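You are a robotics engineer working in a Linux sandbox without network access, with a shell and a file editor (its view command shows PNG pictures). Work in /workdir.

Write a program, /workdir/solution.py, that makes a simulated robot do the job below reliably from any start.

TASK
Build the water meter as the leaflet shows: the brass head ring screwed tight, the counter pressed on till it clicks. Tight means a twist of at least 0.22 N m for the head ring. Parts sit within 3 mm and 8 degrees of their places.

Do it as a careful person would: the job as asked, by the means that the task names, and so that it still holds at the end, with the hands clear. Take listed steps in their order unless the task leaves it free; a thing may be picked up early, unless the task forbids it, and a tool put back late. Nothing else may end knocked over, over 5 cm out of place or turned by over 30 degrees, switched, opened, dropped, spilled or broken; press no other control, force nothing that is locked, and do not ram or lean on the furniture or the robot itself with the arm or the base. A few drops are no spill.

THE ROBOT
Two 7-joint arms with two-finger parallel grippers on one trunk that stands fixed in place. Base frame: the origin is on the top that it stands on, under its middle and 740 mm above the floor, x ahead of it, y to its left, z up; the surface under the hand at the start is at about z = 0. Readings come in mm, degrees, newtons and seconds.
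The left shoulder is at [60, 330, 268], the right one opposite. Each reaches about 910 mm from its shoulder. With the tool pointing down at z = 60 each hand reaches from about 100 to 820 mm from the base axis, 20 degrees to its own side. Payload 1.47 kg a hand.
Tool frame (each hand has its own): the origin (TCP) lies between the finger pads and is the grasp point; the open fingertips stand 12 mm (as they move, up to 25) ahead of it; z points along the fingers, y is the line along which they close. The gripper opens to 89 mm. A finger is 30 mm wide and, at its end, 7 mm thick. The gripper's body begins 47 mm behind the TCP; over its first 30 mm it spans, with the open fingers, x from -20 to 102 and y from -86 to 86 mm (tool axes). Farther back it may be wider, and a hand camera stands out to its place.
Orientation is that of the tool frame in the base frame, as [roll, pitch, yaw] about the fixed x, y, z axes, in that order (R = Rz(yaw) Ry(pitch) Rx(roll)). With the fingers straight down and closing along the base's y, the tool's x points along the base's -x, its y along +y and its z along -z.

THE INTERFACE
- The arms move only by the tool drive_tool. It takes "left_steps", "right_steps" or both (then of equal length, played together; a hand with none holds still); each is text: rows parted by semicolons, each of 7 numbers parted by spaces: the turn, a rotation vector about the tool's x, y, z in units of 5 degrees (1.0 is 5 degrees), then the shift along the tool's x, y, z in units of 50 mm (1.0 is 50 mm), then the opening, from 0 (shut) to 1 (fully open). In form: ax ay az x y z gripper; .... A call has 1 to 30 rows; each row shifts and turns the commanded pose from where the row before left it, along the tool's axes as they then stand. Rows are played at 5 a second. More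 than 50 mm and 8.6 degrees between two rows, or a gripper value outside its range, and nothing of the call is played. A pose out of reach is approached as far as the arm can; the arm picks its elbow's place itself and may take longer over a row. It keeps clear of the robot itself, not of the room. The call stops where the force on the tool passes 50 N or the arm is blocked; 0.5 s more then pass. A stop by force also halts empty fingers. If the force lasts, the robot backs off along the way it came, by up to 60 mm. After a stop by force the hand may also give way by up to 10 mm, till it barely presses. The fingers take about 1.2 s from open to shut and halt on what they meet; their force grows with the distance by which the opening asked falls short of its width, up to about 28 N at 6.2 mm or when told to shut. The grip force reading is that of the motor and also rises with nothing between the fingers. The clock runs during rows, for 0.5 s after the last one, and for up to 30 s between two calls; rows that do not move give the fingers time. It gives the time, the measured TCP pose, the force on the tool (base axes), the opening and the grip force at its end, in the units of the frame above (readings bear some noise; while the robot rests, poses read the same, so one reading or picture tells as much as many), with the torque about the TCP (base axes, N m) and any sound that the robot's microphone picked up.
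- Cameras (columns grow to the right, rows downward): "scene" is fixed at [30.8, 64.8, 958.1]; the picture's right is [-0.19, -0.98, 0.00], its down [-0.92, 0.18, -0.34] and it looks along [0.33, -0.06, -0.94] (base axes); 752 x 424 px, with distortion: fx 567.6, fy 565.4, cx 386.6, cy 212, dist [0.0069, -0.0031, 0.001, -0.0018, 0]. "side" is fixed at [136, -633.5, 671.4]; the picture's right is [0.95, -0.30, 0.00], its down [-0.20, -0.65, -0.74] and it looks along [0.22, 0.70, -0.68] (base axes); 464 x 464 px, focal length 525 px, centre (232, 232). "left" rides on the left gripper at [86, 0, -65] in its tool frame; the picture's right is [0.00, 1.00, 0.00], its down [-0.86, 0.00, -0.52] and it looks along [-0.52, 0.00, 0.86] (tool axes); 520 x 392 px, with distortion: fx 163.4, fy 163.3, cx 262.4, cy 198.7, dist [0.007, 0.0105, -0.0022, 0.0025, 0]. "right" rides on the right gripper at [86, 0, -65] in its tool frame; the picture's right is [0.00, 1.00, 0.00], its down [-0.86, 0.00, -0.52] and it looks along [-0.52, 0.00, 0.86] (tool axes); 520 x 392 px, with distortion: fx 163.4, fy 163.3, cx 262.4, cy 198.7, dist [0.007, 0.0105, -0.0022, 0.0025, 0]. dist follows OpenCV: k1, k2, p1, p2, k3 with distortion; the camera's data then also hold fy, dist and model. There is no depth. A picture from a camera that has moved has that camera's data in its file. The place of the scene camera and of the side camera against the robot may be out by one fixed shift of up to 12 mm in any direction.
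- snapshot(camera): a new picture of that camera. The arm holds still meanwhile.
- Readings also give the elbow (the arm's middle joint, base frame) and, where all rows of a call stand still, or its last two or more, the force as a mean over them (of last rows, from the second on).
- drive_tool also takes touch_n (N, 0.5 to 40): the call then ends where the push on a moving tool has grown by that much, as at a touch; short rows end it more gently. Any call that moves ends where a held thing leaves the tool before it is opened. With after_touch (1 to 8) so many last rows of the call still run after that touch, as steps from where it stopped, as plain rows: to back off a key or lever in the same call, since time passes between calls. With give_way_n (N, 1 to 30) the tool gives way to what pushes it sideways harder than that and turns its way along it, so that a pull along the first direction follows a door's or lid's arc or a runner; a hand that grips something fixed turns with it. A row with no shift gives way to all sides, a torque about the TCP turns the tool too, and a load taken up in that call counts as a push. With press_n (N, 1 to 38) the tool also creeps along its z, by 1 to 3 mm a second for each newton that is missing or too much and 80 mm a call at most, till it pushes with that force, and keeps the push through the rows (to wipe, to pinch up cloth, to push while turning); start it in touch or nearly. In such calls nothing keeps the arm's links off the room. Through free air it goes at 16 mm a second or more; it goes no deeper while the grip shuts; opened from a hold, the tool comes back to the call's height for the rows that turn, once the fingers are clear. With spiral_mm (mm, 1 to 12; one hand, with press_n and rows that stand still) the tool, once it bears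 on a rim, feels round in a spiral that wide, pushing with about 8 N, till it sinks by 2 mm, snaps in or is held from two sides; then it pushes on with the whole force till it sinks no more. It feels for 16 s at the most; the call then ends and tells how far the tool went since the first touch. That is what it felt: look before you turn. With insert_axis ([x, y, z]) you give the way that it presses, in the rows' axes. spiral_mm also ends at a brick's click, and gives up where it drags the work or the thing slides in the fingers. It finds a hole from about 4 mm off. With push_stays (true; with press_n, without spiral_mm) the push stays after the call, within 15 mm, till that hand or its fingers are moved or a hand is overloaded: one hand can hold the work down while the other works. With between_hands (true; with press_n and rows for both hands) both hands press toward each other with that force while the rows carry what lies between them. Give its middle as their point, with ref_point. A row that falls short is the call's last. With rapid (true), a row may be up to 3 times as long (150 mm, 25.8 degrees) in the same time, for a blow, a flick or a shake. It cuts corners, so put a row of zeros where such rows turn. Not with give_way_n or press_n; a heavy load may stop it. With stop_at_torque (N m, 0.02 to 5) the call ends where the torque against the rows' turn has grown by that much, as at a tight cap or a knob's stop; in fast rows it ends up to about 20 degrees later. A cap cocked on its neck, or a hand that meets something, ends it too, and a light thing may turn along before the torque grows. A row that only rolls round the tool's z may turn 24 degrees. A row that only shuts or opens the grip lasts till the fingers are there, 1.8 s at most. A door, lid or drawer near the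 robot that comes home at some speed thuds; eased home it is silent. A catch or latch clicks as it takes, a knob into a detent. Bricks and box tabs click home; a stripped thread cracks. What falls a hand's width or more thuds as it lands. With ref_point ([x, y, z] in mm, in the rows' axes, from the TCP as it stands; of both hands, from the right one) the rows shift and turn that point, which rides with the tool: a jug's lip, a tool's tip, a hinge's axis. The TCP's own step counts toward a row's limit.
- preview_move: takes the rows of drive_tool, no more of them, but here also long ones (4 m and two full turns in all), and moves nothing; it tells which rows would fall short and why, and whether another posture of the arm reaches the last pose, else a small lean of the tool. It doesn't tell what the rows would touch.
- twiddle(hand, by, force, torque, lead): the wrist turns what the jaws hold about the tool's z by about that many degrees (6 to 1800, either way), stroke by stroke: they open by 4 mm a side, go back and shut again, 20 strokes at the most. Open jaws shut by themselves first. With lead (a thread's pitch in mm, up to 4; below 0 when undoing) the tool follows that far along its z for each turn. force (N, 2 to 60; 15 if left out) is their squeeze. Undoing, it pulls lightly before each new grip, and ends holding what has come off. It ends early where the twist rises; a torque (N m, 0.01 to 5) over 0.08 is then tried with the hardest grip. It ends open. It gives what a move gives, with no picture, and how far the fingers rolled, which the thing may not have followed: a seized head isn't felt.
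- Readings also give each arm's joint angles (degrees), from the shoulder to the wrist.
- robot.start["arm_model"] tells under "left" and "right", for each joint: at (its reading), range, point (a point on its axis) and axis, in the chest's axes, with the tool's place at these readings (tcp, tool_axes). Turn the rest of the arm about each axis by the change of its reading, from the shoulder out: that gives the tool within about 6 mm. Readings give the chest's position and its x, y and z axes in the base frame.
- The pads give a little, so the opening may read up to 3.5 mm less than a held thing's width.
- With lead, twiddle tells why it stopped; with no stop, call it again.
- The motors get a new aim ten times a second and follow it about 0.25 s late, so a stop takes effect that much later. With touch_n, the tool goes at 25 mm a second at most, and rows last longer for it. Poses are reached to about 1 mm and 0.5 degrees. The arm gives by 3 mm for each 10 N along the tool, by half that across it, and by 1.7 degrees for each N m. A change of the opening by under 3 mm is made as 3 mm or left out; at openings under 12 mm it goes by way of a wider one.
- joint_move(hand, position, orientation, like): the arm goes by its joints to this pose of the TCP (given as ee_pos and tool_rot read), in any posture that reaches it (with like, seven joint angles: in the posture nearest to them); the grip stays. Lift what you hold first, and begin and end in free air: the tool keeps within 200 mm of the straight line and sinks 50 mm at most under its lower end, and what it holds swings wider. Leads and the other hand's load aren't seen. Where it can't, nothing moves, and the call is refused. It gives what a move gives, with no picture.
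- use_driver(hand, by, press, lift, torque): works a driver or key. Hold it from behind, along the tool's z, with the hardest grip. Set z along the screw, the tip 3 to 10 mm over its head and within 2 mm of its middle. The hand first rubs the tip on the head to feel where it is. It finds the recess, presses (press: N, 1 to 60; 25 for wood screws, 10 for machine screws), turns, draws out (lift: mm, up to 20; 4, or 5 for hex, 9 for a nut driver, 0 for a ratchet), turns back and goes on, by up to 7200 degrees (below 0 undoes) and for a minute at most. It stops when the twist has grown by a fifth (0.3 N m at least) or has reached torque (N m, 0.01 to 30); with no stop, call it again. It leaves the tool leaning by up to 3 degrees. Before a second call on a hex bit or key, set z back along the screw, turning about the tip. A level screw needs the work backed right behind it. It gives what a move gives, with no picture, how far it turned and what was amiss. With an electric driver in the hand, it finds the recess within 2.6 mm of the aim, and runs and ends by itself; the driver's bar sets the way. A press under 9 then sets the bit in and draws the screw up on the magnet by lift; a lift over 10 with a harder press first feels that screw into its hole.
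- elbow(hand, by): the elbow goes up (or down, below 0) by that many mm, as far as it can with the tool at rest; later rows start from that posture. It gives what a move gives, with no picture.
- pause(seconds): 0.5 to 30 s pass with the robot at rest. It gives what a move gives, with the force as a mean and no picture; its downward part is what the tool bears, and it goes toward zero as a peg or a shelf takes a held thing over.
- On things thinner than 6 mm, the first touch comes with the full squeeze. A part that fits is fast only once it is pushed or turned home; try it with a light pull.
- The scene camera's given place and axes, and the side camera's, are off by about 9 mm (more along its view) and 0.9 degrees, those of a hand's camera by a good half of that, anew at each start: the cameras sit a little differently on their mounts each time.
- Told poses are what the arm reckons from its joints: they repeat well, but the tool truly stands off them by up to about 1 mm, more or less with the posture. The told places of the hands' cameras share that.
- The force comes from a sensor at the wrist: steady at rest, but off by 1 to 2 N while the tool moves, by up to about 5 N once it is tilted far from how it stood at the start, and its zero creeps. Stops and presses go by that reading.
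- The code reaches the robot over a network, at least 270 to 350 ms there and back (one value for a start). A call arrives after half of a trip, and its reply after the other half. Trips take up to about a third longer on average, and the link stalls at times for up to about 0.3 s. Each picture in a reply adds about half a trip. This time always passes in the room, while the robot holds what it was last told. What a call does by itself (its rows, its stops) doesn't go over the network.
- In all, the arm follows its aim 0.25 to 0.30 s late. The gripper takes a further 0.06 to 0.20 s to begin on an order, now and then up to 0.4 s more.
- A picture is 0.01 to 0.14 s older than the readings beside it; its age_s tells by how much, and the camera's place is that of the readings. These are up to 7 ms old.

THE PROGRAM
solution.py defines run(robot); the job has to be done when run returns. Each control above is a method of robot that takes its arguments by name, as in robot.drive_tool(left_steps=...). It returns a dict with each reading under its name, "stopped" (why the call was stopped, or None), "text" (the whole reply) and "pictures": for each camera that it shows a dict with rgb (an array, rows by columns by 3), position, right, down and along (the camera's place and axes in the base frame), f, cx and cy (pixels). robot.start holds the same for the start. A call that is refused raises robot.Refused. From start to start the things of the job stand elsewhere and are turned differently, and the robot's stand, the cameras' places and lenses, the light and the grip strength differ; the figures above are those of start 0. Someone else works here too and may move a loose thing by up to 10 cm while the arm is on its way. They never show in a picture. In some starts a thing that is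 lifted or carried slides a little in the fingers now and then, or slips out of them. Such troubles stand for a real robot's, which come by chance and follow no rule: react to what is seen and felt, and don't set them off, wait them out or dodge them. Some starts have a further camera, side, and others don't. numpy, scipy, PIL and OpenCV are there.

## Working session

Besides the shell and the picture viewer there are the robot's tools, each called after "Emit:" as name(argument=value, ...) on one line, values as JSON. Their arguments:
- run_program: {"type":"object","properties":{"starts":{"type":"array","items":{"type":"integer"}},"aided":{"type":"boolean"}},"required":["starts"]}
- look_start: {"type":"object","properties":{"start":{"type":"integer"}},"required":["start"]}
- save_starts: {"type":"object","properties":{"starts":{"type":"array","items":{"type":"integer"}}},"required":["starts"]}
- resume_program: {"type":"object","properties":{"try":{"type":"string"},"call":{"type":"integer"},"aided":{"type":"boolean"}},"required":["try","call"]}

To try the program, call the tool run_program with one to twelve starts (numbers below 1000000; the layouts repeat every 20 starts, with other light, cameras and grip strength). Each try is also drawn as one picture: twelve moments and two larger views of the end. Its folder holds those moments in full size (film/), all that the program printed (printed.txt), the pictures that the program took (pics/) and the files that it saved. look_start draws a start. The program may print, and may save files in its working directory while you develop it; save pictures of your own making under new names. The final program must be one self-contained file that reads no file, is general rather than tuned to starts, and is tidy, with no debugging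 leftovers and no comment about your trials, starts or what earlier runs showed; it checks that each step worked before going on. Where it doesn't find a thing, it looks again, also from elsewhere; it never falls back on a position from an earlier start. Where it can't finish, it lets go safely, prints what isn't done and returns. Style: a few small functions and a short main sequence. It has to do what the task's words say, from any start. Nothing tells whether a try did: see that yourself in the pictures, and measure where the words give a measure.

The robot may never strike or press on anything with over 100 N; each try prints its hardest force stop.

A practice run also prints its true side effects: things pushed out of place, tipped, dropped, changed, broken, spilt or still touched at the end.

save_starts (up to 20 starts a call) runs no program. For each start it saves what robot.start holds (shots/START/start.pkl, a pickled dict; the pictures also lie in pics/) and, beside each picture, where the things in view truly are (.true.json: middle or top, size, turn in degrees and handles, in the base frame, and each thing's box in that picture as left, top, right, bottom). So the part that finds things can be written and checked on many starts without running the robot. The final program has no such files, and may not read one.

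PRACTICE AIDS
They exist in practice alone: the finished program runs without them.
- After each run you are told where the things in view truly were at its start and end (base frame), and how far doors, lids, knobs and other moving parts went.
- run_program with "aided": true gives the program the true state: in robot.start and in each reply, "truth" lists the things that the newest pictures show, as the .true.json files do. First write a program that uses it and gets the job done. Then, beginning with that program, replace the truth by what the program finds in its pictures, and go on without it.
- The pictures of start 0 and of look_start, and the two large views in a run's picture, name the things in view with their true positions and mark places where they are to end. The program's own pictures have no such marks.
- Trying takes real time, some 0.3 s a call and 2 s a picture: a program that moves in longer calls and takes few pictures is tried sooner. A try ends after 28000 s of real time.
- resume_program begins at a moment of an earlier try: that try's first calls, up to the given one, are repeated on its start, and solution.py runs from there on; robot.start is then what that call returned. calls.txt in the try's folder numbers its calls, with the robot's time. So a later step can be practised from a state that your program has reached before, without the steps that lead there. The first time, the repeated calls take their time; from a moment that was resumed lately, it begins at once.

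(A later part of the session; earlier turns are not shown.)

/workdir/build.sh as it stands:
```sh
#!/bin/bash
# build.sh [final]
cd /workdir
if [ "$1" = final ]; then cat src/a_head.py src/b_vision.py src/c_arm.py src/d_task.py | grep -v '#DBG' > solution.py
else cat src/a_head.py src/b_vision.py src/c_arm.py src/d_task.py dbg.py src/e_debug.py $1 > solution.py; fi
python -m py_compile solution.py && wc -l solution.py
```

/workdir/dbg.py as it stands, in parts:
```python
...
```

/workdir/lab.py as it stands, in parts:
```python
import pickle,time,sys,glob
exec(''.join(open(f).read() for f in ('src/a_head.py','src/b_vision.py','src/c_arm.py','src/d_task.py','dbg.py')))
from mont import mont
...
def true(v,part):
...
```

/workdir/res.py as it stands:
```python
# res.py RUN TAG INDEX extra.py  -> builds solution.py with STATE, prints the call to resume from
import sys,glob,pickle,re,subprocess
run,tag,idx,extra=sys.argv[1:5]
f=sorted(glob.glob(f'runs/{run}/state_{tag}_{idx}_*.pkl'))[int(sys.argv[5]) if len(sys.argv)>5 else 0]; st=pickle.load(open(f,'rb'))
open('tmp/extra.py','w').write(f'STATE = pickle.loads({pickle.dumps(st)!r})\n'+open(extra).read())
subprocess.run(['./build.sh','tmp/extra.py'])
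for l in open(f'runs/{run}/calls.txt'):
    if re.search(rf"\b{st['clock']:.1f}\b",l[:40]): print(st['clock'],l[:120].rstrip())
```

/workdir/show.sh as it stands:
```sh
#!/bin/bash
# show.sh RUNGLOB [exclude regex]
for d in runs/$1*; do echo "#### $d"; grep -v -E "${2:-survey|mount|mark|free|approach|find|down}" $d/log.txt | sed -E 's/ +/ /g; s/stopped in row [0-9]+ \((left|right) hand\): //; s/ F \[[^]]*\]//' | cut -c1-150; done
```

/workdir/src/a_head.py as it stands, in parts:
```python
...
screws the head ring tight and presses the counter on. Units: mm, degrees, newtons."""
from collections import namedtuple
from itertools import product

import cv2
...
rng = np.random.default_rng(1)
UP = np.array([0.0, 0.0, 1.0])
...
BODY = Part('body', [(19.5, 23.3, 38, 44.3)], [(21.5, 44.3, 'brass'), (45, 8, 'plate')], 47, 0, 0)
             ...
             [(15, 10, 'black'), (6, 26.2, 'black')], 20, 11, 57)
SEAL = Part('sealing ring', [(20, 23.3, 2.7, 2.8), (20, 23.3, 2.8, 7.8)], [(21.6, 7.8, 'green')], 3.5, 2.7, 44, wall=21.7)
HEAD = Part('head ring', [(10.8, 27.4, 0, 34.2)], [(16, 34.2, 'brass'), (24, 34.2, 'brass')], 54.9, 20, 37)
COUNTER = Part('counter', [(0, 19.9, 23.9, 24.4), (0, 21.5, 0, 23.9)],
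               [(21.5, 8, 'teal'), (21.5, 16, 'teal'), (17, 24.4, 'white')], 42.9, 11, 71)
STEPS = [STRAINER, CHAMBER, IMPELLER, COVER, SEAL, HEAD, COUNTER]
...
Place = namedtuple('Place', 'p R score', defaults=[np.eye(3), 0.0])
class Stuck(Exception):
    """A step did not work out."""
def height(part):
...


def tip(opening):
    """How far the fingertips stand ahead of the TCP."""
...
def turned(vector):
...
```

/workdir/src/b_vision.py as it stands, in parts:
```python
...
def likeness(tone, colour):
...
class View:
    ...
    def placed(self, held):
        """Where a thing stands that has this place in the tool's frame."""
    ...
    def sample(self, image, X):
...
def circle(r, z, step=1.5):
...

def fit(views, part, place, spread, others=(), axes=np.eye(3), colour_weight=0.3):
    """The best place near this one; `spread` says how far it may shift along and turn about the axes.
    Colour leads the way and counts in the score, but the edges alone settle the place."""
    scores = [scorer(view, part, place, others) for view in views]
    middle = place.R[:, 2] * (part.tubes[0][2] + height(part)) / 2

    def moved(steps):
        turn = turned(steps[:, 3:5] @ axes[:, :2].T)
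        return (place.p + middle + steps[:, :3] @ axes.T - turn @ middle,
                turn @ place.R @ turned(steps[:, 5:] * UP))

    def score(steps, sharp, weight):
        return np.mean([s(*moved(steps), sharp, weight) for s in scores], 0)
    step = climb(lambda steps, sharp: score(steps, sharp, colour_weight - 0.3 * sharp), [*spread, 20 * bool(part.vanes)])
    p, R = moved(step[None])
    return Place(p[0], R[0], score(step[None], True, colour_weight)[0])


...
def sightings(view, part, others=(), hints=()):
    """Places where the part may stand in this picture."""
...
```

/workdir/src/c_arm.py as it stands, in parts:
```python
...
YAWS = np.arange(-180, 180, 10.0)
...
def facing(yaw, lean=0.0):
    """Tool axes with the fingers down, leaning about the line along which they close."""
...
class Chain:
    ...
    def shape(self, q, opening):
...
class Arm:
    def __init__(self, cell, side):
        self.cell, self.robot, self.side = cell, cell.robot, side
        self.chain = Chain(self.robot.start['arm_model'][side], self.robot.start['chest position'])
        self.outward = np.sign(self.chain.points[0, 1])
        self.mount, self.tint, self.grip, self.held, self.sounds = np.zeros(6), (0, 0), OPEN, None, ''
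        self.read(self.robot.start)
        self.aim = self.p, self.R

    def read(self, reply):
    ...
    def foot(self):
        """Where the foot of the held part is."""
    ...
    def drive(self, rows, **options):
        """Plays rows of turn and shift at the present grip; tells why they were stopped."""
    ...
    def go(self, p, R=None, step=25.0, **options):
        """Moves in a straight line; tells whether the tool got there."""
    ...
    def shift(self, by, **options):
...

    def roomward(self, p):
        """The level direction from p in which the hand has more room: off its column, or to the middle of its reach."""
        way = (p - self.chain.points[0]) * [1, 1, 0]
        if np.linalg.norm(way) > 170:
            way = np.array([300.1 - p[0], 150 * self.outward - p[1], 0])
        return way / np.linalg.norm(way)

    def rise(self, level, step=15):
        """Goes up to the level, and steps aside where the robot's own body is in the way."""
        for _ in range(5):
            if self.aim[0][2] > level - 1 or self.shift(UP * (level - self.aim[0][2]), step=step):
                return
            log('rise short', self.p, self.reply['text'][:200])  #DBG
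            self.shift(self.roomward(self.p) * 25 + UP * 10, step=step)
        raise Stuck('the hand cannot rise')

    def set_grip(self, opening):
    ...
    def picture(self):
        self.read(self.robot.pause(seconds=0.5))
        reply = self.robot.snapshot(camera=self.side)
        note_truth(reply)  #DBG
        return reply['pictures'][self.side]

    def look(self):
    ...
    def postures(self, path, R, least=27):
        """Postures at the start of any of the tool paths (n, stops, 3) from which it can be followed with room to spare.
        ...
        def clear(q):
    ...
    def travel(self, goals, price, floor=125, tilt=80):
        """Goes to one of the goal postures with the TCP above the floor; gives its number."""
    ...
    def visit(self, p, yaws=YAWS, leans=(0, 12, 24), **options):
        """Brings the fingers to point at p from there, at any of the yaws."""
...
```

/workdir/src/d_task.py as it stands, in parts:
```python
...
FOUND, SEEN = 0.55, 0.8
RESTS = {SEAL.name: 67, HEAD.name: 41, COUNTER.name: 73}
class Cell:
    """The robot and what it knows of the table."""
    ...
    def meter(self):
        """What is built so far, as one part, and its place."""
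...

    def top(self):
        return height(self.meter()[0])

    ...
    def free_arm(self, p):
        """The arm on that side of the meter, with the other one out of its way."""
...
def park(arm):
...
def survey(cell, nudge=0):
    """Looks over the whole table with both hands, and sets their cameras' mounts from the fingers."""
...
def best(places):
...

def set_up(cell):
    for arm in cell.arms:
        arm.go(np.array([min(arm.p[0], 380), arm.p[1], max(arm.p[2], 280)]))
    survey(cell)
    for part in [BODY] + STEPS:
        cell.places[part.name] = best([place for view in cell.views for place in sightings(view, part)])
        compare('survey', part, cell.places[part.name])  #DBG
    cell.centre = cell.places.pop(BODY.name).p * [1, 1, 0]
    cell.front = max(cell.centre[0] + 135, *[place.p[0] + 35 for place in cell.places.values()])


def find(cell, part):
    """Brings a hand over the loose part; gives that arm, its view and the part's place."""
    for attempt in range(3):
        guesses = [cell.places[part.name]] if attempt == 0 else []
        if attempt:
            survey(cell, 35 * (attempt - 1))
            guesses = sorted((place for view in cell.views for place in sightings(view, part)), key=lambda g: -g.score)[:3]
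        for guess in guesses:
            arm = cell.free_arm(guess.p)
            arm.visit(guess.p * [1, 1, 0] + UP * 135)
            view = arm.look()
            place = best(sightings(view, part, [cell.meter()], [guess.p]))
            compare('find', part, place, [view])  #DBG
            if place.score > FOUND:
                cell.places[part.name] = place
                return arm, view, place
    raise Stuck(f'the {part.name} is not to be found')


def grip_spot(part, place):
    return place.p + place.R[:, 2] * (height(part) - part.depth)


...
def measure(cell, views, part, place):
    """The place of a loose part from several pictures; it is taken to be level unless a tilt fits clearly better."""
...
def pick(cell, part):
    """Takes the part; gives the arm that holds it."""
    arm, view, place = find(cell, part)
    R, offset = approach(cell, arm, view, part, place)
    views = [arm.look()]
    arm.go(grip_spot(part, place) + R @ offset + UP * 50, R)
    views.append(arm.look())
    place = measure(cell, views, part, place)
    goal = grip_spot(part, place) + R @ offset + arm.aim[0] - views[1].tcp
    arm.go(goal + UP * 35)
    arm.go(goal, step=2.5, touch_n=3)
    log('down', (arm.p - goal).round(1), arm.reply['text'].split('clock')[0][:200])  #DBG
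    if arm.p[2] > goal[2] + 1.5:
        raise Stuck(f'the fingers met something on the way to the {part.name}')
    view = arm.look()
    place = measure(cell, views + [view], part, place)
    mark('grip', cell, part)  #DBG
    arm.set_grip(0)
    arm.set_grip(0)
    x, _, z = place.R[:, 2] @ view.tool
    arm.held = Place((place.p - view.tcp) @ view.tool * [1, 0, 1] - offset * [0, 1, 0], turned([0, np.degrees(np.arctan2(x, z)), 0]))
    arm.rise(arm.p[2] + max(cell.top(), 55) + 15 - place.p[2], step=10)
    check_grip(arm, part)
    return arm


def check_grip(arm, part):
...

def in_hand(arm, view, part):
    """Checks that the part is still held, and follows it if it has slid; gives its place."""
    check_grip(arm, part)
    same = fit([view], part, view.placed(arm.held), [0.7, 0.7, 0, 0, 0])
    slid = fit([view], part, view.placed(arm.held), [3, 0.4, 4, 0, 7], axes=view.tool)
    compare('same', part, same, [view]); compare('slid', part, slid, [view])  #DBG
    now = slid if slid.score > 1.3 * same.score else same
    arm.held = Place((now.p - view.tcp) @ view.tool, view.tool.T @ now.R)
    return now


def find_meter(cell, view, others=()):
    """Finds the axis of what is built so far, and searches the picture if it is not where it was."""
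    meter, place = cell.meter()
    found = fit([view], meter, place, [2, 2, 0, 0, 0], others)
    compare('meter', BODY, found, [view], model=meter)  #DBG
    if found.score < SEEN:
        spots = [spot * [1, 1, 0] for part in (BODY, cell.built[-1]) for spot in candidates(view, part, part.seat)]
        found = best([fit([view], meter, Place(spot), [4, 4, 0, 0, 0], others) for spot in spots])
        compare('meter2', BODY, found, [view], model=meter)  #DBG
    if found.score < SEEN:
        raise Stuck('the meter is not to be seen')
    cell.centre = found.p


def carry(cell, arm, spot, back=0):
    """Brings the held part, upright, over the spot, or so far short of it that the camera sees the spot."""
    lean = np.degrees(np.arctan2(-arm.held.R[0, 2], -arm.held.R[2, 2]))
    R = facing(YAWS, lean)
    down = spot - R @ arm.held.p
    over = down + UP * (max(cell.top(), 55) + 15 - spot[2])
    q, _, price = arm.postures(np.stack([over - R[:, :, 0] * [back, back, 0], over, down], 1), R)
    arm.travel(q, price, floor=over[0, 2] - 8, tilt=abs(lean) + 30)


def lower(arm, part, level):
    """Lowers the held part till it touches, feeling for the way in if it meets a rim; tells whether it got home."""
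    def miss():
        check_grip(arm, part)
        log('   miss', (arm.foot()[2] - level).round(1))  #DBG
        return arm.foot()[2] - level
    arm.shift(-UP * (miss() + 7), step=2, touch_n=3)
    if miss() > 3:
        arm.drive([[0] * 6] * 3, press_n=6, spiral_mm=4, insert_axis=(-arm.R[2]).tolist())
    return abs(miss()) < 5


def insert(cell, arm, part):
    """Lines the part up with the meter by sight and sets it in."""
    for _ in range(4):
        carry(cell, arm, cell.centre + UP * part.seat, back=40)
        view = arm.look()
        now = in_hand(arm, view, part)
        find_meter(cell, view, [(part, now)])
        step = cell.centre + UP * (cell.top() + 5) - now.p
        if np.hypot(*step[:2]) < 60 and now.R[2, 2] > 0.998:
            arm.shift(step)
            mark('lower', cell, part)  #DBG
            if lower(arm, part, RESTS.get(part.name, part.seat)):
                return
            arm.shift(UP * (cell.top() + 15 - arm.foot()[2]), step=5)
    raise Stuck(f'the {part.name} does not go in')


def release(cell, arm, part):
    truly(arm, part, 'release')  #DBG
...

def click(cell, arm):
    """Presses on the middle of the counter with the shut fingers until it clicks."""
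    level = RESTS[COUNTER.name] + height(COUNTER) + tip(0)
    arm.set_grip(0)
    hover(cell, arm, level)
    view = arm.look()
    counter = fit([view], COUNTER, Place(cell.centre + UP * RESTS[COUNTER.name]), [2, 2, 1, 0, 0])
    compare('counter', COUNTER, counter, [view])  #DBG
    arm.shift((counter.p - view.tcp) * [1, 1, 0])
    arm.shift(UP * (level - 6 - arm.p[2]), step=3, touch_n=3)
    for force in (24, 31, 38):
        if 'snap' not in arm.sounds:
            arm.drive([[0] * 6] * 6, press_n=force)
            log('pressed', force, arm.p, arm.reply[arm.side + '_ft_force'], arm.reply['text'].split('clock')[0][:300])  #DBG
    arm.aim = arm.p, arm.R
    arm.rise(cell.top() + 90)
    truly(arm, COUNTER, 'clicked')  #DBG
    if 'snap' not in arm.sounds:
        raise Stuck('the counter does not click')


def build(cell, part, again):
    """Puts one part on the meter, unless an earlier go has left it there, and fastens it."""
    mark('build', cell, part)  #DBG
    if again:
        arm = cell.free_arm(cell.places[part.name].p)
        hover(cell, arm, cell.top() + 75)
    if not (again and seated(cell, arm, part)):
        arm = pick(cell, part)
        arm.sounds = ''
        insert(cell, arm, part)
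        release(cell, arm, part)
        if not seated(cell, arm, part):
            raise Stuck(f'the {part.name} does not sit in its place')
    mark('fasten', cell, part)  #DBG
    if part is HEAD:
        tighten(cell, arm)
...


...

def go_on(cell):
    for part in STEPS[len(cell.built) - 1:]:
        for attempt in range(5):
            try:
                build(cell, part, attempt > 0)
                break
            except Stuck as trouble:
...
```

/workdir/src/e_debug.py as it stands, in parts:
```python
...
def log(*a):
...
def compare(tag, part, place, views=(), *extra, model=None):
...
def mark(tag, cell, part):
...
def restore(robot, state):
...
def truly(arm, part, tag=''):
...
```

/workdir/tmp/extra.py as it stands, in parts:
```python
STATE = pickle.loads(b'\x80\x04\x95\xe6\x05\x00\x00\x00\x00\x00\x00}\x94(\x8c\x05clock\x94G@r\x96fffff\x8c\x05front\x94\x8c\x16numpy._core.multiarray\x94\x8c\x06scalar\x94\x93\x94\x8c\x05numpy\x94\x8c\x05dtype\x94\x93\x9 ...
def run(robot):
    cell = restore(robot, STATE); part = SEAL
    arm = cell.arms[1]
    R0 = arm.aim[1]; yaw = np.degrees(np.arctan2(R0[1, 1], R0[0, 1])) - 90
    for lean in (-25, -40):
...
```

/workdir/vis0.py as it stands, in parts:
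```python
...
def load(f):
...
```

```bash
cd /workdir; cp -r src tmp/src_bak2; python - <<'E'
import re
def sub(f,a,b):
    s=open(f).read(); assert s.count(a)==1,(f,a,s.count(a)); open(f,'w').write(s.replace(a,b))
V,A,T,H='src/b_vision.py','src/c_arm.py','src/d_task.py','src/a_head.py'
sub(H,"from collections import namedtuple\n","from collections import namedtuple\nfrom contextlib import suppress\n")
sub(H,"3.5, 2.7, 44, wall","3.5, 3, 44, wall")
sub(V,"axes=np.eye(3), colour_weight=0.3):","axes=np.eye(3), colour_weight=0.3, pivot=None):")
sub(V,"    middle = place.R[:, 2] * (part.tubes[0][2] + height(part)) / 2\n","    middle = place.R[:, 2] * (part.tubes[0][2] + height(part)) / 2 if pivot is None else pivot - place.p\n")
sub(A,'''    def roomward(self, p):''','''    def rest(self):
        self.read(self.robot.pause(seconds=0.5))

    def home_in(self, p, step=2.5):
        """Brings the measured TCP to p, unless it feels the same touch twice; gives how far it is short."""
        for _ in range(4):
            before = self.p
            self.shift(p - self.p, step=step, touch_n=3)
            self.rest()
            if min(np.linalg.norm(self.p - p), np.linalg.norm(self.p - before)) < 0.6:
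                break
        return np.linalg.norm(self.p - p)

    def roomward(self, p):''')
sub(A,'''        for _ in range(5):
            if self.aim[0][2] > level - 1 or''','''        for attempt in range(6):
            if self.aim[0][2] > level - 1 or''')
sub(A,'''            self.shift(self.roomward(self.p) * 25 + UP * 10, step=step)''','''            if attempt:
                self.shift(self.roomward(self.p) * 25 + UP * 10, step=step)''')
sub(A,'''        self.read(self.robot.pause(seconds=0.5))
        reply = self.robot.snapshot''','''        self.rest()
        reply = self.robot.snapshot''')
s=open(T).read()
s=s[:s.index('def set_up(cell):')]+'''def loose(cell, views, part, hints=()):
    """Places off the meter where the part may be, the likeliest first."""
    found = [place for view in views for place in sightings(view, part, [cell.meter()], hints)]
    return sorted((place for place in found if np.hypot(*(place.p - cell.centre)[:2]) > 45), key=lambda place: -place.score)


def set_up(cell, attempt):
    """Finds the meter's body and the loose parts."""
    for arm in cell.arms:
        arm.go(np.array([min(arm.p[0], 380), arm.p[1], max(arm.p[2], 280)]))
    survey(cell, 25 * attempt)
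    body = best([place for view in cell.views for place in sightings(view, BODY)])
    compare('survey', BODY, body)  #DBG
    if body.score < FOUND:
        raise Stuck('the meter is not to be found')
    cell.centre = body.p * [1, 1, 0]
    for part in STEPS:
        cell.places[part.name] = best(loose(cell, cell.views, part))
        compare('survey', part, cell.places[part.name])  #DBG
    cell.front = max(cell.centre[0] + 135, *[place.p[0] + 35 for place in cell.places.values()])


def guesses(cell, part):
    """Where to look for a part: where it was seen last, then wherever new surveys show something like it."""
    if cell.places[part.name].score > 0:
        yield cell.places[part.name]
    for _ in range(2):
        survey(cell, rng.uniform(-40, 40))
        yield from loose(cell, cell.views, part)[:3]


def find(cell, part):
    """Brings a hand over the loose part; gives that arm, its view and the part's place."""
    for guess in guesses(cell, part):
        arm = cell.free_arm(guess.p)
        arm.visit(guess.p * [1, 1, 0] + UP * 135)
        view = arm.look()
        place = best(loose(cell, [view], part, [guess.p]))
        compare('find', part, place, [view])  #DBG
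        if place.score > FOUND:
            cell.places[part.name] = place
            return arm, view, place
    raise Stuck(f'the {part.name} is not to be found')


'''+s[s.index('def grip_spot('):]
s=s[:s.index('    goal = grip_spot(part, place) + R @ offset + arm.aim[0]')]+'''    goal = grip_spot(part, place) + R @ offset
    arm.shift(goal + UP * 35 - arm.p)
    short = arm.home_in(goal)
    log('down', (arm.p - goal).round(1))  #DBG
    if short > 1.5:
        raise Stuck(f'the fingers met something on the way to the {part.name}')
'''+s[s.index('    view = arm.look()\n    place = measure(cell, views + [view]'):]
s=s[:s.index('def in_hand(')]+'''def in_hand(arm, view, part):
    """Checks that the part is still held, and follows it if it has slid or drooped; gives its place."""
    check_grip(arm, part)
    place, pinch = view.placed(arm.held), view.tcp + view.tool @ (grip_spot(part, arm.held) * [1, 0, 1])
    same = fit([view], part, place, [0.7, 0.7, 0, 0, 0])
    slid = fit([view], part, place, [2, 0.4, 1.5, 9, 3] if part.wall else [3, 0.4, 4, 0, 7], axes=view.tool, pivot=pinch)
    compare('same', part, same, [view]); compare('slid', part, slid, [view])  #DBG
    now = slid if part.wall or slid.score > 1.3 * same.score else same
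    if now.score < FOUND:
        raise Stuck(f'the {part.name} is not to be made out in the hand')
    arm.held = Place((now.p - view.tcp) @ view.tool, view.tool.T @ now.R)
    return now


'''+s[s.index('def find_meter('):]
s=s[:s.index('def carry(')]+'''def carry(cell, arm, spot, back=0):
    """Brings the held part, upright, over the spot, or so far short of it that the camera sees the spot."""
    axis = arm.held.R[:, 2]
    lean = np.degrees(np.arccos(np.clip(-axis[2], -1, 1)))
    R = facing(YAWS) @ turned(np.cross(UP, axis) * lean / (np.hypot(*axis[:2]) + 1e-9))
    down = spot - R @ arm.held.p
    over = down + UP * (max(cell.top(), 55) + 15 - spot[2])
    q, _, price = arm.postures(np.stack([over - R[:, :, 0] * [back, back, 0], over, down], 1), R)
    arm.travel(q, price, floor=over[0, 2] - 8, tilt=lean + 30)


def lower(arm, part, level):
    """Lowers the held part till it touches, feeling for the way in if it meets a rim; tells whether it got home."""
    def miss():
        check_grip(arm, part)
        log('   miss', (arm.foot()[2] - level).round(1))  #DBG
        return arm.foot()[2] - level
    arm.shift(-UP * (miss() + 7), step=2, touch_n=3)
    if miss() > 3:
        arm.drive([[0] * 6] * 3, press_n=6, spiral_mm=4, insert_axis=(-arm.R[2]).tolist())
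    return abs(miss()) < 5


def hang(arm, part, level):
    """Lowers the seal as far as the fingers go, round the cover's stub; from there it drops onto its seat."""
    arm.home_in(arm.p + UP * (level - arm.foot()[2]), step=2)
    check_grip(arm, part)
    log('   hang', (arm.foot()[2] - level).round(1))  #DBG
    return arm.foot()[2] < level + 8


def insert(cell, arm, part):
    """Lines the part up with the meter by sight and sets it in."""
    for _ in range(5):
        carry(cell, arm, cell.centre + UP * part.seat, back=40)
        view = arm.look()
        now = in_hand(arm, view, part)
        find_meter(cell, view, [(part, now)])
        step = cell.centre + UP * (cell.top() + 5) - now.p
        if np.hypot(*step[:2]) < 60 and now.R[2, 2] > 0.998:
            arm.home_in(view.tcp + step, step=5)
            mark('lower', cell, part)  #DBG
            if (hang if part.wall else lower)(arm, part, RESTS.get(part.name, part.seat)):
                return
            arm.shift(UP * (cell.top() + 15 - arm.foot()[2]), step=5)
    raise Stuck(f'the {part.name} does not go in')


def release(cell, arm, part):
    truly(arm, part, 'release')  #DBG
    arm.set_grip(part.width + (4 if part.wall else 12))
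    arm.held = None
    arm.rise(cell.top() + 70)


def hover(cell, arm, low, R=facing(YAWS)):
    """Brings the empty hand over the meter, with its wrist free to roll, so that it can come down to `low`."""
    q, k, price = arm.postures(np.tile(cell.centre + UP * [[[cell.top() + 75], [low]]], (len(R), 1, 1)), R)
    return R[k[arm.travel(q, price + np.abs(q[:, 6]))]]


def caught_side(cell, view):
    """The side on which the seal has caught on the cover, if green shows above its flange."""
    C = circle(14.5, 73)[:, :3]
    green = likeness(view.sample(view.tone, C[None] + cell.centre), 'green')[0]
    log('   green', green.mean().round(3))  #DBG
    if green.mean() > 0.03:
        return np.degrees(np.arctan2(*(green @ C)[1::-1]))


def unhook(cell, arm, side):
    """Levels the caught seal with one finger, while the other pushes it from behind to the middle, where it drops."""
    way = turned(UP * side)[:, 0]
    arm.set_grip(44)
    R = hover(cell, arm, 95, turned(np.cross(way, UP) * 6) @ facing(side + np.array([90, -90])))
    start = cell.centre - 10 * way + UP * 72.5 - R[:, 2] * tip(44)
    arm.shift(start + UP * 15 - arm.p)
    arm.home_in(start, step=1.5)
    truly(arm, SEAL, 'level')  #DBG
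    arm.shift(9 * way, step=1)
    truly(arm, SEAL, 'pushed')  #DBG
    arm.rise(cell.top() + 70)


def seated(cell, arm, part):
    """Looks down on the meter and tells whether the part is in its place; a seal that has caught is freed first."""
    for _ in range(4):
        arm.shift(-arm.R[:, 0] * [40, 40, 0])
        view = arm.look()
        side = caught_side(cell, view) if part is SEAL else None
        if side is None:
            place = fit([view], part, Place(cell.centre + UP * part.seat), [1, 1, 1.5, 0, 0], [cell.meter()], colour_weight=1)
            compare('seated', part, place, [view])  #DBG
            return place.score > 0.3
        unhook(cell, arm, side)
    raise Stuck('the sealing ring stays caught on the cover')


def tighten(cell, arm):
    """Screws the head ring down until the twist has risen, and checks that it has come down to its seat."""
    level = HEAD.seat + height(HEAD) - 15 + tip(HEAD.width)
    arm.set_grip(HEAD.width + 12)
    hover(cell, arm, level)
    view = arm.look()
    ring = fit([view], HEAD, Place(cell.centre + UP * RESTS[HEAD.name]), [2, 2, 1.5, 0, 0])
    compare('ring', HEAD, ring, [view])  #DBG
    if arm.home_in(ring.p * [1, 1, 0] + UP * level, step=4) > 3:
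        raise Stuck('the fingers do not get round the head ring')
    for _ in range(3):
        arm.read(cell.robot.twiddle(hand=arm.side, by=1500, force=20, torque=0.35, lead=1.25))
        arm.aim = arm.p, arm.R
        if 'twist' in (arm.reply['stopped'] or ''):
            break
    else:
        raise Stuck('the head ring does not get tight')
    release(cell, arm, HEAD)
    view = arm.look()
    ring = fit([view], HEAD, ring, [1, 1, 3, 0, 0])
    compare('tight', HEAD, ring, [view])  #DBG


'''+s[s.index('def click('):]
s=s[:s.index('def build(')]+'''def build(cell, attempt):
    """Puts the next part on the meter, unless an earlier attempt has left it there, and fastens it."""
    part = cell.todo()[0]
    mark('build', cell, part)  #DBG
    if attempt:
        arm = cell.free_arm(cell.places[part.name].p)
        hover(cell, arm, cell.top() + 75)
    if not (attempt and seated(cell, arm, part)):
        arm = pick(cell, part)
        arm.sounds = ''
        insert(cell, arm, part)
        release(cell, arm, part)
        if not seated(cell, arm, part):
            raise Stuck(f'the {part.name} does not sit in its place')
    mark('fasten', cell, part)  #DBG
    if part is HEAD:
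        tighten(cell, arm)
    if part is COUNTER:
        click(cell, arm)
    cell.built.append(part)
    cell.tried.clear()
    del cell.places[part.name]


def let_go(cell):
    """Sets a part that is still held back where it stood, and lifts the hands."""
    for arm in cell.arms:
        if arm.held:
            part = cell.todo()[0]
            with suppress(Stuck):
                carry(cell, arm, cell.places[part.name].p)
            arm.home_in(arm.p - UP * (arm.foot()[2] + 10), step=4)
            release(cell, arm, part)
        arm.rise(cell.top() + 70)


def withdraw(cell, _):
    let_go(cell)
    for arm in cell.arms:
        park(arm)


def persist(cell, step):
    """Runs a step, and starts it anew when it goes wrong; tells whether it worked in the end."""
    for attempt in range(6):
        try:
            if attempt:
                let_go(cell)
            step(cell, attempt)
            return True
        except (Stuck, cell.robot.Refused) as trouble:
            print(f'Setback: {trouble}.')
            log('STUCK', trouble)  #DBG
    return False


def run(robot):
    cell = Cell(robot)
    going = persist(cell, set_up)
    while going and cell.todo():
        going = persist(cell, build)
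    persist(cell, withdraw)
    print('Not done: ' + ', '.join(part.name for part in cell.todo()) if cell.todo() else 'The meter is built.')
'''
s=s.replace('''    def top(self):''','''    def todo(self):
        return STEPS[len(self.built) - 1:]

    def top(self):''')
open(T,'w').write(s)
open('src/e_debug.py','a').write('''def go_on(cell):
    going = True
    while going and cell.todo():
        going = persist(cell, build)
    persist(cell, withdraw)
''')
E
cat > x.py <<'E'
def run(robot):
    cell = restore(robot, STATE); arm = cell.arms[1]
    arm.held = None; arm.aim = arm.p, arm.R; arm.grip = 7.5
    arm.rise(cell.top() + 70)
    hover(cell, arm, cell.top() + 75)
    log('seated', seated(cell, arm, SEAL))
E
python res.py 041_start11 lower 4 x.py; sed -n 200,212p runs/044_start11/calls.txt | cut -c1-100
```

```text
1075 solution.py
314.5 187 314.5 s drive_tool
200 329.5 s snapshot
201 331.1 s pause
202 331.4 s snapshot
203 333.2 s drive_tool
204 334.6 s pause
205 334.9 s snapshot
206 336.4 s pause
207 336.7 s snapshot
```

Emit:
resume_program(try="044_start11", call=207, aided=true)

```text
start 11: the program ran to its end; ended at 369 s after 22 calls; force stops 0; side effects: none; picture: runs/055_start11/film.png
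truly, at the start (base frame, mm): water meter body middle [290.0, 9.0, 22.0], turned -165.0 degrees; strainer basket middle [250.0, 194.0, 22.0], turned 69.0 degrees; measuring chamber middle [345.0, 324.0, 26.0], turned -100.0 degrees; impeller middle [204.0, 234.0, 29.0], turned -10.0 degrees; chamber cover middle [329.0, 180.0, 18.0], turned -94.0 degrees; sealing ring middle [240.0, -321.0, 9.0], turned -76.0 degrees; head ring middle [385.0, -365.0, 22.0], turned 18.0 degrees; counter middle [363.0, -234.0, 17.0], turned -63.0 degrees; water meter leaflet middle [579.0, 24.0, 133.0], turned -90.0 degrees; meter insert tray middle [293.0, 238.0, 6.0], turned -94.0 degrees; meter head tray middle [302.0, -296.0, 6.0], turned -78.0 degrees
truly, at the end (base frame, mm): water meter body middle [290.0, 9.0, 22.0], turned -165.0 degrees; strainer basket middle [290.0, 9.0, 37.0], turned 65.0 degrees; measuring chamber middle [290.0, 8.0, 42.0], turned -152.0 degrees; chamber cover middle [290.0, 8.0, 70.0], turned 175.0 degrees; sealing ring middle [290.0, 9.0, 48.0], turned 38.0 degrees; head ring middle [385.0, -365.0, 22.0], turned 18.0 degrees; counter middle [363.0, -234.0, 17.0], turned -63.0 degrees; water meter leaflet middle [579.0, 24.0, 133.0], turned -90.0 degrees; meter insert tray middle [293.0, 238.0, 6.0], turned -94.0 degrees; meter head tray middle [302.0, -296.0, 6.0], turned -78.0 degrees
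```

```bash
cd /workdir; cat runs/055*/log.txt | cut -c1-200; H=110 python th.py 055_ 1 2
```

```text
   green 0.292
   true level ([286.0, 4.0, 69.0], [62.0, 76.0], 7) tcp [279.4   1.   95.7] w 44.5 0.7
   true pushed ([290.0, 9.0, 48.0], [44.0, 52.0], 0) tcp [285.8   5.7  95.1] w 43.9 0.1
   green 0.002
v002 seated sealing r  q 1.06 p [289.1   8.8  43.6] t 0 err [-0.9 -0.2 -0.5] tt 0
seated True
```

View /workdir/tmp/a.png

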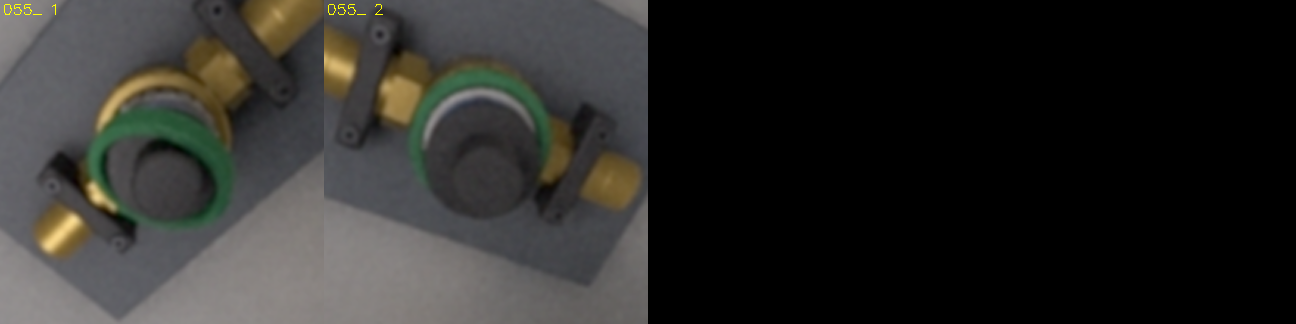

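```bash
cd /workdir; ./build.sh
```

```text
1068 solution.py
```

Emit:
run_program(starts=[0,1,3,4], aided=true)

```text
start 0: the program ran to its end; ended at 663 s after 347 calls; force stops 0; side effects: none; picture: runs/056_start0/film.png
truly, at the start (base frame, mm): water meter body middle [340.0, -20.0, 22.0], turned -6.0 degrees; strainer basket middle [168.0, 192.0, 17.0], turned -122.0 degrees; measuring chamber middle [401.0, 205.0, 26.0], turned 39.0 degrees; impeller middle [259.0, 354.0, 24.0], turned 165.0 degrees; chamber cover middle [359.0, 323.0, 18.0], turned 143.0 degrees; sealing ring middle [150.0, -196.0, 4.0], turned -16.0 degrees; head ring middle [335.0, -249.0, 22.0], turned -118.0 degrees; counter middle [327.0, -329.0, 17.0], turned 171.0 degrees; meter insert tray middle [320.0, 220.0, 6.0], turned -90.0 degrees; water meter leaflet middle [607.0, 82.0, 133.0], turned -87.0 degrees; meter head tray middle [362.0, -283.0, 6.0], turned -97.0 degrees
truly, at the end (base frame, mm): water meter body middle [339.0, -21.0, 22.0], turned -6.0 degrees; strainer basket middle [339.0, -21.0, 36.0], turned -73.0 degrees; measuring chamber middle [340.0, -20.0, 42.0], turned 18.0 degrees; impeller middle [339.0, -20.0, 50.0], turned -179.0 degrees; chamber cover middle [340.0, -20.0, 70.0], turned 168.0 degrees; sealing ring middle [340.0, -20.0, 48.0], turned -81.0 degrees; head ring middle [339.0, -21.0, 54.0], turned -101.0 degrees; counter middle [340.0, -20.0, 83.0], turned -109.0 degrees; meter head tray middle [362.0, -283.0, 6.0], turned -97.0 degrees; meter insert tray middle [320.0, 220.0, 6.0], turned -90.0 degrees
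The meter is built.

start 1: the program ran to its end; ended at 794 s after 418 calls; force stops 5, the hardest at 68 N; side effects: none; picture: runs/056_start1/film.png
truly, at the start (base frame, mm): water meter body middle [256.0, 232.0, 22.0], turned 167.0 degrees; strainer basket middle [62.0, 460.0, 17.0], turned -57.0 degrees; measuring chamber middle [290.0, 374.0, 26.0], turned -134.0 degrees; impeller middle [182.0, 406.0, 29.0], turned 47.0 degrees; chamber cover middle [411.0, 353.0, 13.0], turned 132.0 degrees; sealing ring middle [220.0, 9.0, 9.0], turned 20.0 degrees; head ring middle [299.0, -141.0, 22.0], turned 161.0 degrees; counter middle [377.0, -123.0, 17.0], turned 27.0 degrees; water meter leaflet middle [562.0, 254.0, 133.0], turned -93.0 degrees; meter head tray middle [289.0, -55.0, 6.0], turned -81.0 degrees; meter insert tray middle [270.0, 470.0, 6.0], turned -90.0 degrees
truly, at the end (base frame, mm): water meter body middle [255.0, 229.0, 22.0], turned 163.0 degrees; strainer basket middle [255.0, 230.0, 36.0], turned 159.0 degrees; measuring chamber middle [255.0, 229.0, 42.0], turned 172.0 degrees; impeller middle [255.0, 229.0, 50.0], turned -64.0 degrees; chamber cover middle [255.0, 229.0, 70.0], turned 148.0 degrees; sealing ring middle [255.0, 230.0, 48.0], turned 114.0 degrees; head ring middle [255.0, 229.0, 54.0], turned -128.0 degrees; counter middle [255.0, 229.0, 83.0], turned -44.0 degrees; meter insert tray middle [270.0, 470.0, 6.0], turned -90.0 degrees; water meter leaflet middle [562.0, 254.0, 133.0], turned -93.0 degrees
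Setback: the impeller does not sit in its place.
Setback: the arm finds no way.
The meter is built.

start 3: the program ran to its end; ended at 964 s after 516 calls; force stops 0; side effects: none; picture: runs/056_start3/film.png
truly, at the start (base frame, mm): water meter body middle [353.0, -117.0, 22.0], turned -163.0 degrees; strainer basket middle [279.0, 51.0, 22.0], turned -88.0 degrees; measuring chamber middle [340.0, 121.0, 26.0], turned -20.0 degrees; impeller middle [119.0, 46.0, 24.0], turned -71.0 degrees; chamber cover middle [393.0, 5.0, 18.0], turned -138.0 degrees; sealing ring middle [255.0, -316.0, 9.0], turned -55.0 degrees; head ring middle [375.0, -395.0, 22.0], turned -26.0 degrees; counter middle [294.0, -438.0, 17.0], turned -49.0 degrees; meter insert tray middle [325.0, 107.0, 6.0], turned -88.0 degrees; water meter leaflet middle [615.0, -216.0, 133.0], turned -88.0 degrees; meter head tray middle [313.0, -386.0, 6.0], turned -91.0 degrees
truly, at the end (base frame, mm): water meter body middle [354.0, -117.0, 22.0], turned -163.0 degrees; strainer basket middle [354.0, -117.0, 36.0], turned -108.0 degrees; measuring chamber middle [355.0, -117.0, 42.0], turned -65.0 degrees; chamber cover middle [354.0, -117.0, 70.0], turned -92.0 degrees; sealing ring middle [354.0, -117.0, 48.0], turned 170.0 degrees; head ring middle [354.0, -117.0, 54.0], turned -26.0 degrees; counter middle [354.0, -117.0, 83.0], turned 1.0 degrees; meter head tray middle [313.0, -386.0, 6.0], turned -91.0 degrees
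Setback: the impeller does not sit in its place.
Setback: the impeller is not to be found.
Setback: the sealing ring does not go in.
The meter is built.

start 4: the program ran to its end; ended at 450 s after 244 calls; force stops 0; side effects: none; picture: runs/056_start4/film.png
truly, at the start (base frame, mm): water meter body middle [267.0, -13.0, 22.0], turned -165.0 degrees; strainer basket middle [181.0, 300.0, 22.0], turned 56.0 degrees; measuring chamber middle [275.0, 214.0, 26.0], turned -22.0 degrees; impeller middle [-20.0, 202.0, 24.0], turned 165.0 degrees; chamber cover middle [300.0, 124.0, 18.0], turned -112.0 degrees; sealing ring middle [36.0, -222.0, 4.0], turned 47.0 degrees; head ring middle [333.0, -210.0, 22.0], turned 38.0 degrees; counter middle [253.0, -361.0, 17.0], turned 31.0 degrees; water meter leaflet middle [513.0, -85.0, 133.0], turned -93.0 degrees; meter head tray middle [280.0, -281.0, 6.0], turned -91.0 degrees; meter insert tray middle [245.0, 213.0, 6.0], turned -89.0 degrees
truly, at the end (base frame, mm): water meter body middle [267.0, -13.0, 22.0], turned -165.0 degrees; strainer basket middle [267.0, -13.0, 37.0], turned -174.0 degrees; measuring chamber middle [267.0, -13.0, 43.0], turned -2.0 degrees; impeller middle [267.0, -13.0, 50.0], turned -175.0 degrees; chamber cover middle [300.0, 124.0, 18.0], turned -112.0 degrees; sealing ring middle [36.0, -222.0, 4.0], turned 47.0 degrees; head ring middle [333.0, -210.0, 22.0], turned 38.0 degrees; counter middle [253.0, -361.0, 17.0], turned 31.0 degrees; meter head tray middle [280.0, -281.0, 6.0], turned -91.0 degrees; meter insert tray middle [245.0, 213.0, 6.0], turned -89.0 degrees
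Setback: a place is out of reach.
Setback: the chamber cover has moved.
Setback: a place is out of reach.
Setback: a place is out of reach.
Setback: a place is out of reach.
Setback: a place is out of reach.
Not done: chamber cover, sealing ring, head ring, counter
```

```bash
cd /workdir; ./show.sh 056_start1 'survey|mount|mark (grip|lower|fasten)|approach|find|down|level|same|slid|meter|miss|true' | cut -c1-170
```

```text
#### runs/056_start1
== mark build strainer basket 47.1
no route 0
 * 139.8 left [256.1 231.9 71. ] w 35.6 "touch
v006 seated strainer q 0.56 p [253.1 232.5 16.6] t 0 err [-2.9 0.5 -3.7] tt 0
== mark build measuring chamber 147.0
 * 200.9 left [255.9 232.5 78.4] w 30.0 "touch
v012 seated measuring q 0.71 p [255.6 234. 17.9] t 0 err [-1.4 3. -4.2] tt 0
== mark build impeller 208.2
 * 258.8 left [256.7 232.5 89.8] w 11.2 "touch
v018 seated impeller q 0.16 p [254.9 232.2 26.1] t 0 err [-1.1 0.2 -0.5] tt 0
STUCK the impeller does not sit in its place
== mark build impeller 266.1
v019 seated impeller q 0.27 p [258.2 231.1 23.4] t 0 err [ 2.2 -0.9 -3.2] tt 0
 * 339.9 right [ 85.8 -602.8 184.7] w 88.8 'stopped (right hand): the force on the tool passed its limit at 51 N (the readings are from after the stop
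 * 341.4 right [ 67.3 -605.9 177.2] w 88.8 'stopped (right hand): the force on the tool passed its limit at 53 N (the readings are from after the stop
 * 346.1 right [ -31. -600.4 155. ] w 88.8 'stopped (right hand): the force on the tool passed its limit at 50 N (the readings are from after the stop
no route 3
 * 349.1 right [ -29. -605.6 152. ] w 88.8 'stopped (right hand): the force on the tool passed its limit at 68 N (the readings are from after the stop
 * 350.5 right [ -30.2 -603.7 154.3] w 88.8 'stopped (right hand): the force on the tool passed its limit at 50 N (the readings are from after the sto
== mark build impeller 350.5
v021 seated impeller q 0.33 p [256.4 232.6 30.5] t 0 err [0.4 0.6 3.9] tt 0
== mark build chamber cover 363.3
 * 404.1 left [256.8 230.6 96.6] w 20.0 "touch
v027 seated chamber c q 1.07 p [257.1 231.3 58.4] t 0 err [0.1 0.3 1.5] tt 0
== mark build sealing ring 411.6
 * 476.5 right [273.3 225.5 101.5] w 3.6 "touch
 * 479.3 right [273.3 225.9 101.4] w 3.6 "touch
 hang 4.4
 green 0.169
 green 0.013
v035 seated sealing r q 1.27 p [255.1 232.7 48.3] t 0 err [ 0.1 1.7 -9.8] tt 23
== mark build head ring 516.0
 * 569.3 right [254.6 231.8 77.6] w 54.7 "touch
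v041 seated head ring q 2.40 p [254.5 232.8 39.1] t 0 err [-1.5 0.8 -1.8] tt 0
v042 ring head ring q 2.25 p [254.3 230.6 38.8] t 0 err [-1.7 -1.4 -2.1] tt 0
 * 658.6 right [256.2 231.3 72.2] w 68.7 {'fingers rolled': 1010.0, 'strokes': 7}
 * 695.6 right [254. 229.9 72.7] w 68.5 'the twist at the wrist rose to the torque asked for', 'fingers rolled': 238.0, 'strokes': 5}
v043 tight head ring q 2.28 p [251.8 231. 33.8] t 0 err [-3.2 2. -3.1] tt 0
== mark build counter 701.9
 * 755.3 right [255.4 229.5 119.7] w 42.4 "touch
 * 758.8 right [255.2 227.8 110.2] w 42.4 'it sank and bears again, or is held from two sides
v049 seated counter q 1.75 p [254.8 227.8 69.6] t 0 err [-0.2 -1.2 -3.2] tt 0
v050 countercounter q 2.61 p [254.3 227.9 71.9] t 0 err [-0.7 -1.1 -0.9] tt 0
 * 777.6 right [253.8 227.2 121.1] w 0.0 "touch
 * 779.7 right [253.6 227.9 119.8] w 0.0 {'heard': 'snap'}
pressed 24 [253.6 227.9 119.8] [-4.1, -14.1, 23.4] 
rise short [254.2 227.1 159.2] clock: 781.3
left_ee_pos: [290.0, 490.2, 270.1]
left_tool_rot: [179.9, 0.0, 90.0]
left_ft_force: [0.9, -0.8, 0.4]
left_ft_torque: [0.1, 0.14, -0.01]
left_width: 32.1
left_gripper_force: 0.1
left_joint
```

```bash
cd /workdir; ./show.sh 056_start4 'survey|mount|mark (grip|lower|fasten)|same|slid|meter|miss|true|touch' | sed -n '/build chamber cover/,$p' | cut -c1-170
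```

```text
== mark build chamber cover 275.1
v019 find chamber c q 0.67 p [ 30.9 -487. 3. ] t 0 err [-269.1 -611. -1.9] tt 0
STUCK a place is out of reach
== mark build chamber cover 289.6
refused [ -38. 108. -157. 157. 33. 137. 27.] [34.49] True
v020 seated chamber c q 0.24 p [269. -11.6 52.5] t 0 err [ -31. -135.6 47.6] tt 0
no route 0
v021 find chamber c q 0.56 p [227.6 -85.8 3. ] t 0 err [ -72.4 -209.8 -1.9] tt 0
approach right tried 1 trouble 1306.0 2276.0 price 884.0 [ 0. 0. -1.] [ -0. -0. -24.99] room [59.72]
v023 level chamber c q 0.37 p [222.4 -78.5 10.3] t 0 err [ -77.6 -202.5 5.4] tt 0 [0.55 0.42] 1.35
v023 tilted chamber c q 0.50 p [228.2 -70.4 9.8] t 16 err [ -74.1 -197.2 4.3] tt 0
STUCK the chamber cover has moved
== mark build chamber cover 360.0
v024 seated chamber c q 0.19 p [268. -14.1 52.5] t 0 err [ -32. -138.1 47.6] tt 0
v025 find chamber c q 0.72 p [ 436.3 -234.5 3. ] t 0 err [ 136.3 -358.5 -1.9] tt 0
STUCK a place is out of reach
== mark build chamber cover 393.4
v026 seated chamber c q 0.23 p [269.3 -12.5 53.7] t 0 err [ -30.7 -136.5 48.8] tt 0
v027 find chamber c q 0.84 p [ 480.6 -217.4 3. ] t 0 err [ 180.6 -341.4 -1.9] tt 0
STUCK a place is out of reach
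== mark build chamber cover 414.0
v028 seated chamber c q 0.23 p [269.3 -12.5 52.8] t 0 err [ -30.7 -136.5 47.9] tt 0
v029 find chamber c q 0.92 p [ 518. -228.4 3. ] t 0 err [ 218. -352.4 -1.9] tt 0
STUCK a place is out of reach
== mark build chamber cover 435.4
v030 seated chamber c q 0.22 p [269.1 -11.7 52.5] t 0 err [ -30.9 -135.7 47.6] tt 0
STUCK a place is out of reach
```

View /workdir/runs/056_start1/film.png

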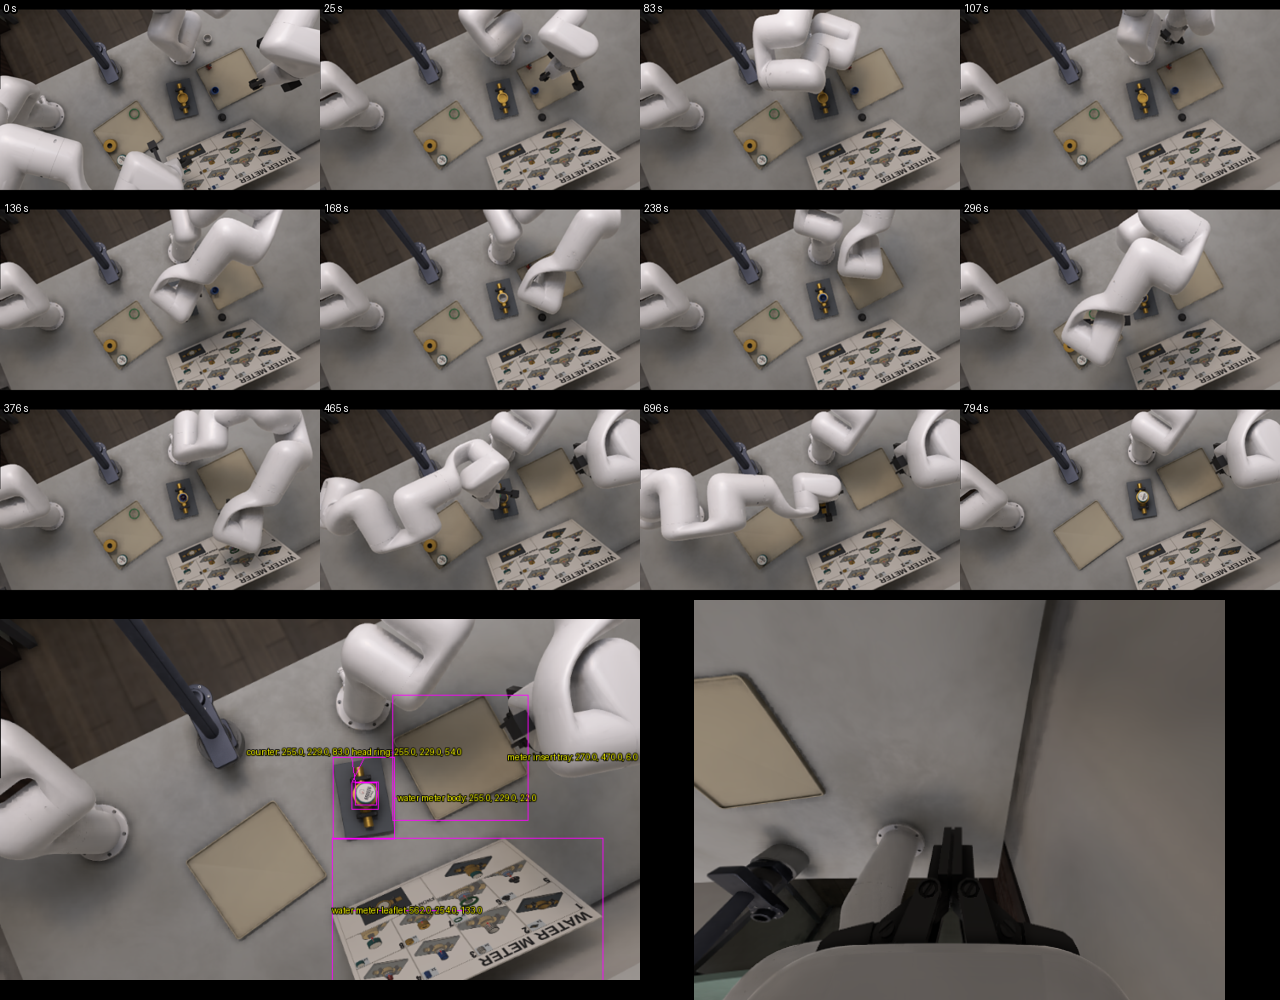

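```bash
cd /workdir; cat > tw.py <<'E'
exec(open('lab.py').read())
import json,os
ims=[]
xs,ys=np.arange(900,-300,-5.),np.arange(1100,-1100,-5.)
G=np.stack(np.meshgrid(xs,ys,[0.],indexing='ij'),-1)[:,:,0]
for s in range(20):
    d=glob.glob(f'runs/02[67]_start{s}')[0]
    acc=np.zeros(G.shape); ws=np.zeros(G.shape[:2])
    for f in sorted(glob.glob(d+'/pics/*.png')):
        if 'left' not in f and 'right' not in f: continue
        j=json.load(open(f[:-4]+'.json')); R=np.array([j['right'],j['down'],j['along']]).T
        P=(G-j['position'])@R; z=np.maximum(P[...,2],1); u=P[...,0]/z*j['f']+j['cx']; v=P[...,1]/z*j['f']+j['cy']
        im=cv2.imread(f); ok=(P[...,2]>1)&(u>0)&(u<519)&(v>0)&((v<215)|((abs(u-260)>150)&(v<300)))
        w=ok/np.linalg.norm(G-j['position'],axis=-1)**6
        acc+=cv2.remap(im,np.float32(u),np.float32(v),cv2.INTER_LINEAR)*w[...,None]; ws+=w
    im=np.uint8(255*(acc/(ws[...,None]+1e-30)/255)**.7).copy()
    for y in (600,-600): im[::6,int((1100-y)/5)]=(0,0,255)
    t=json.load(open(f'shots/{s}/pics/000_scene.true.json')); t=t if isinstance(t,list) else t['things']
    b=[k['centre'] for k in t if 'body' in k['name']]
    cv2.putText(im,f'{s} {b[0][1] if b else ""}',(2,14),0,.5,(0,255,255),1); ims.append(cv2.resize(im,None,fx=.85,fy=.85,interpolation=cv2.INTER_AREA))
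cv2.imwrite('tmp/a.png',np.vstack([np.hstack(ims[i:i+4]) for i in range(0,20,4)]))
E
python tw.py
```

```text
(no output)
```

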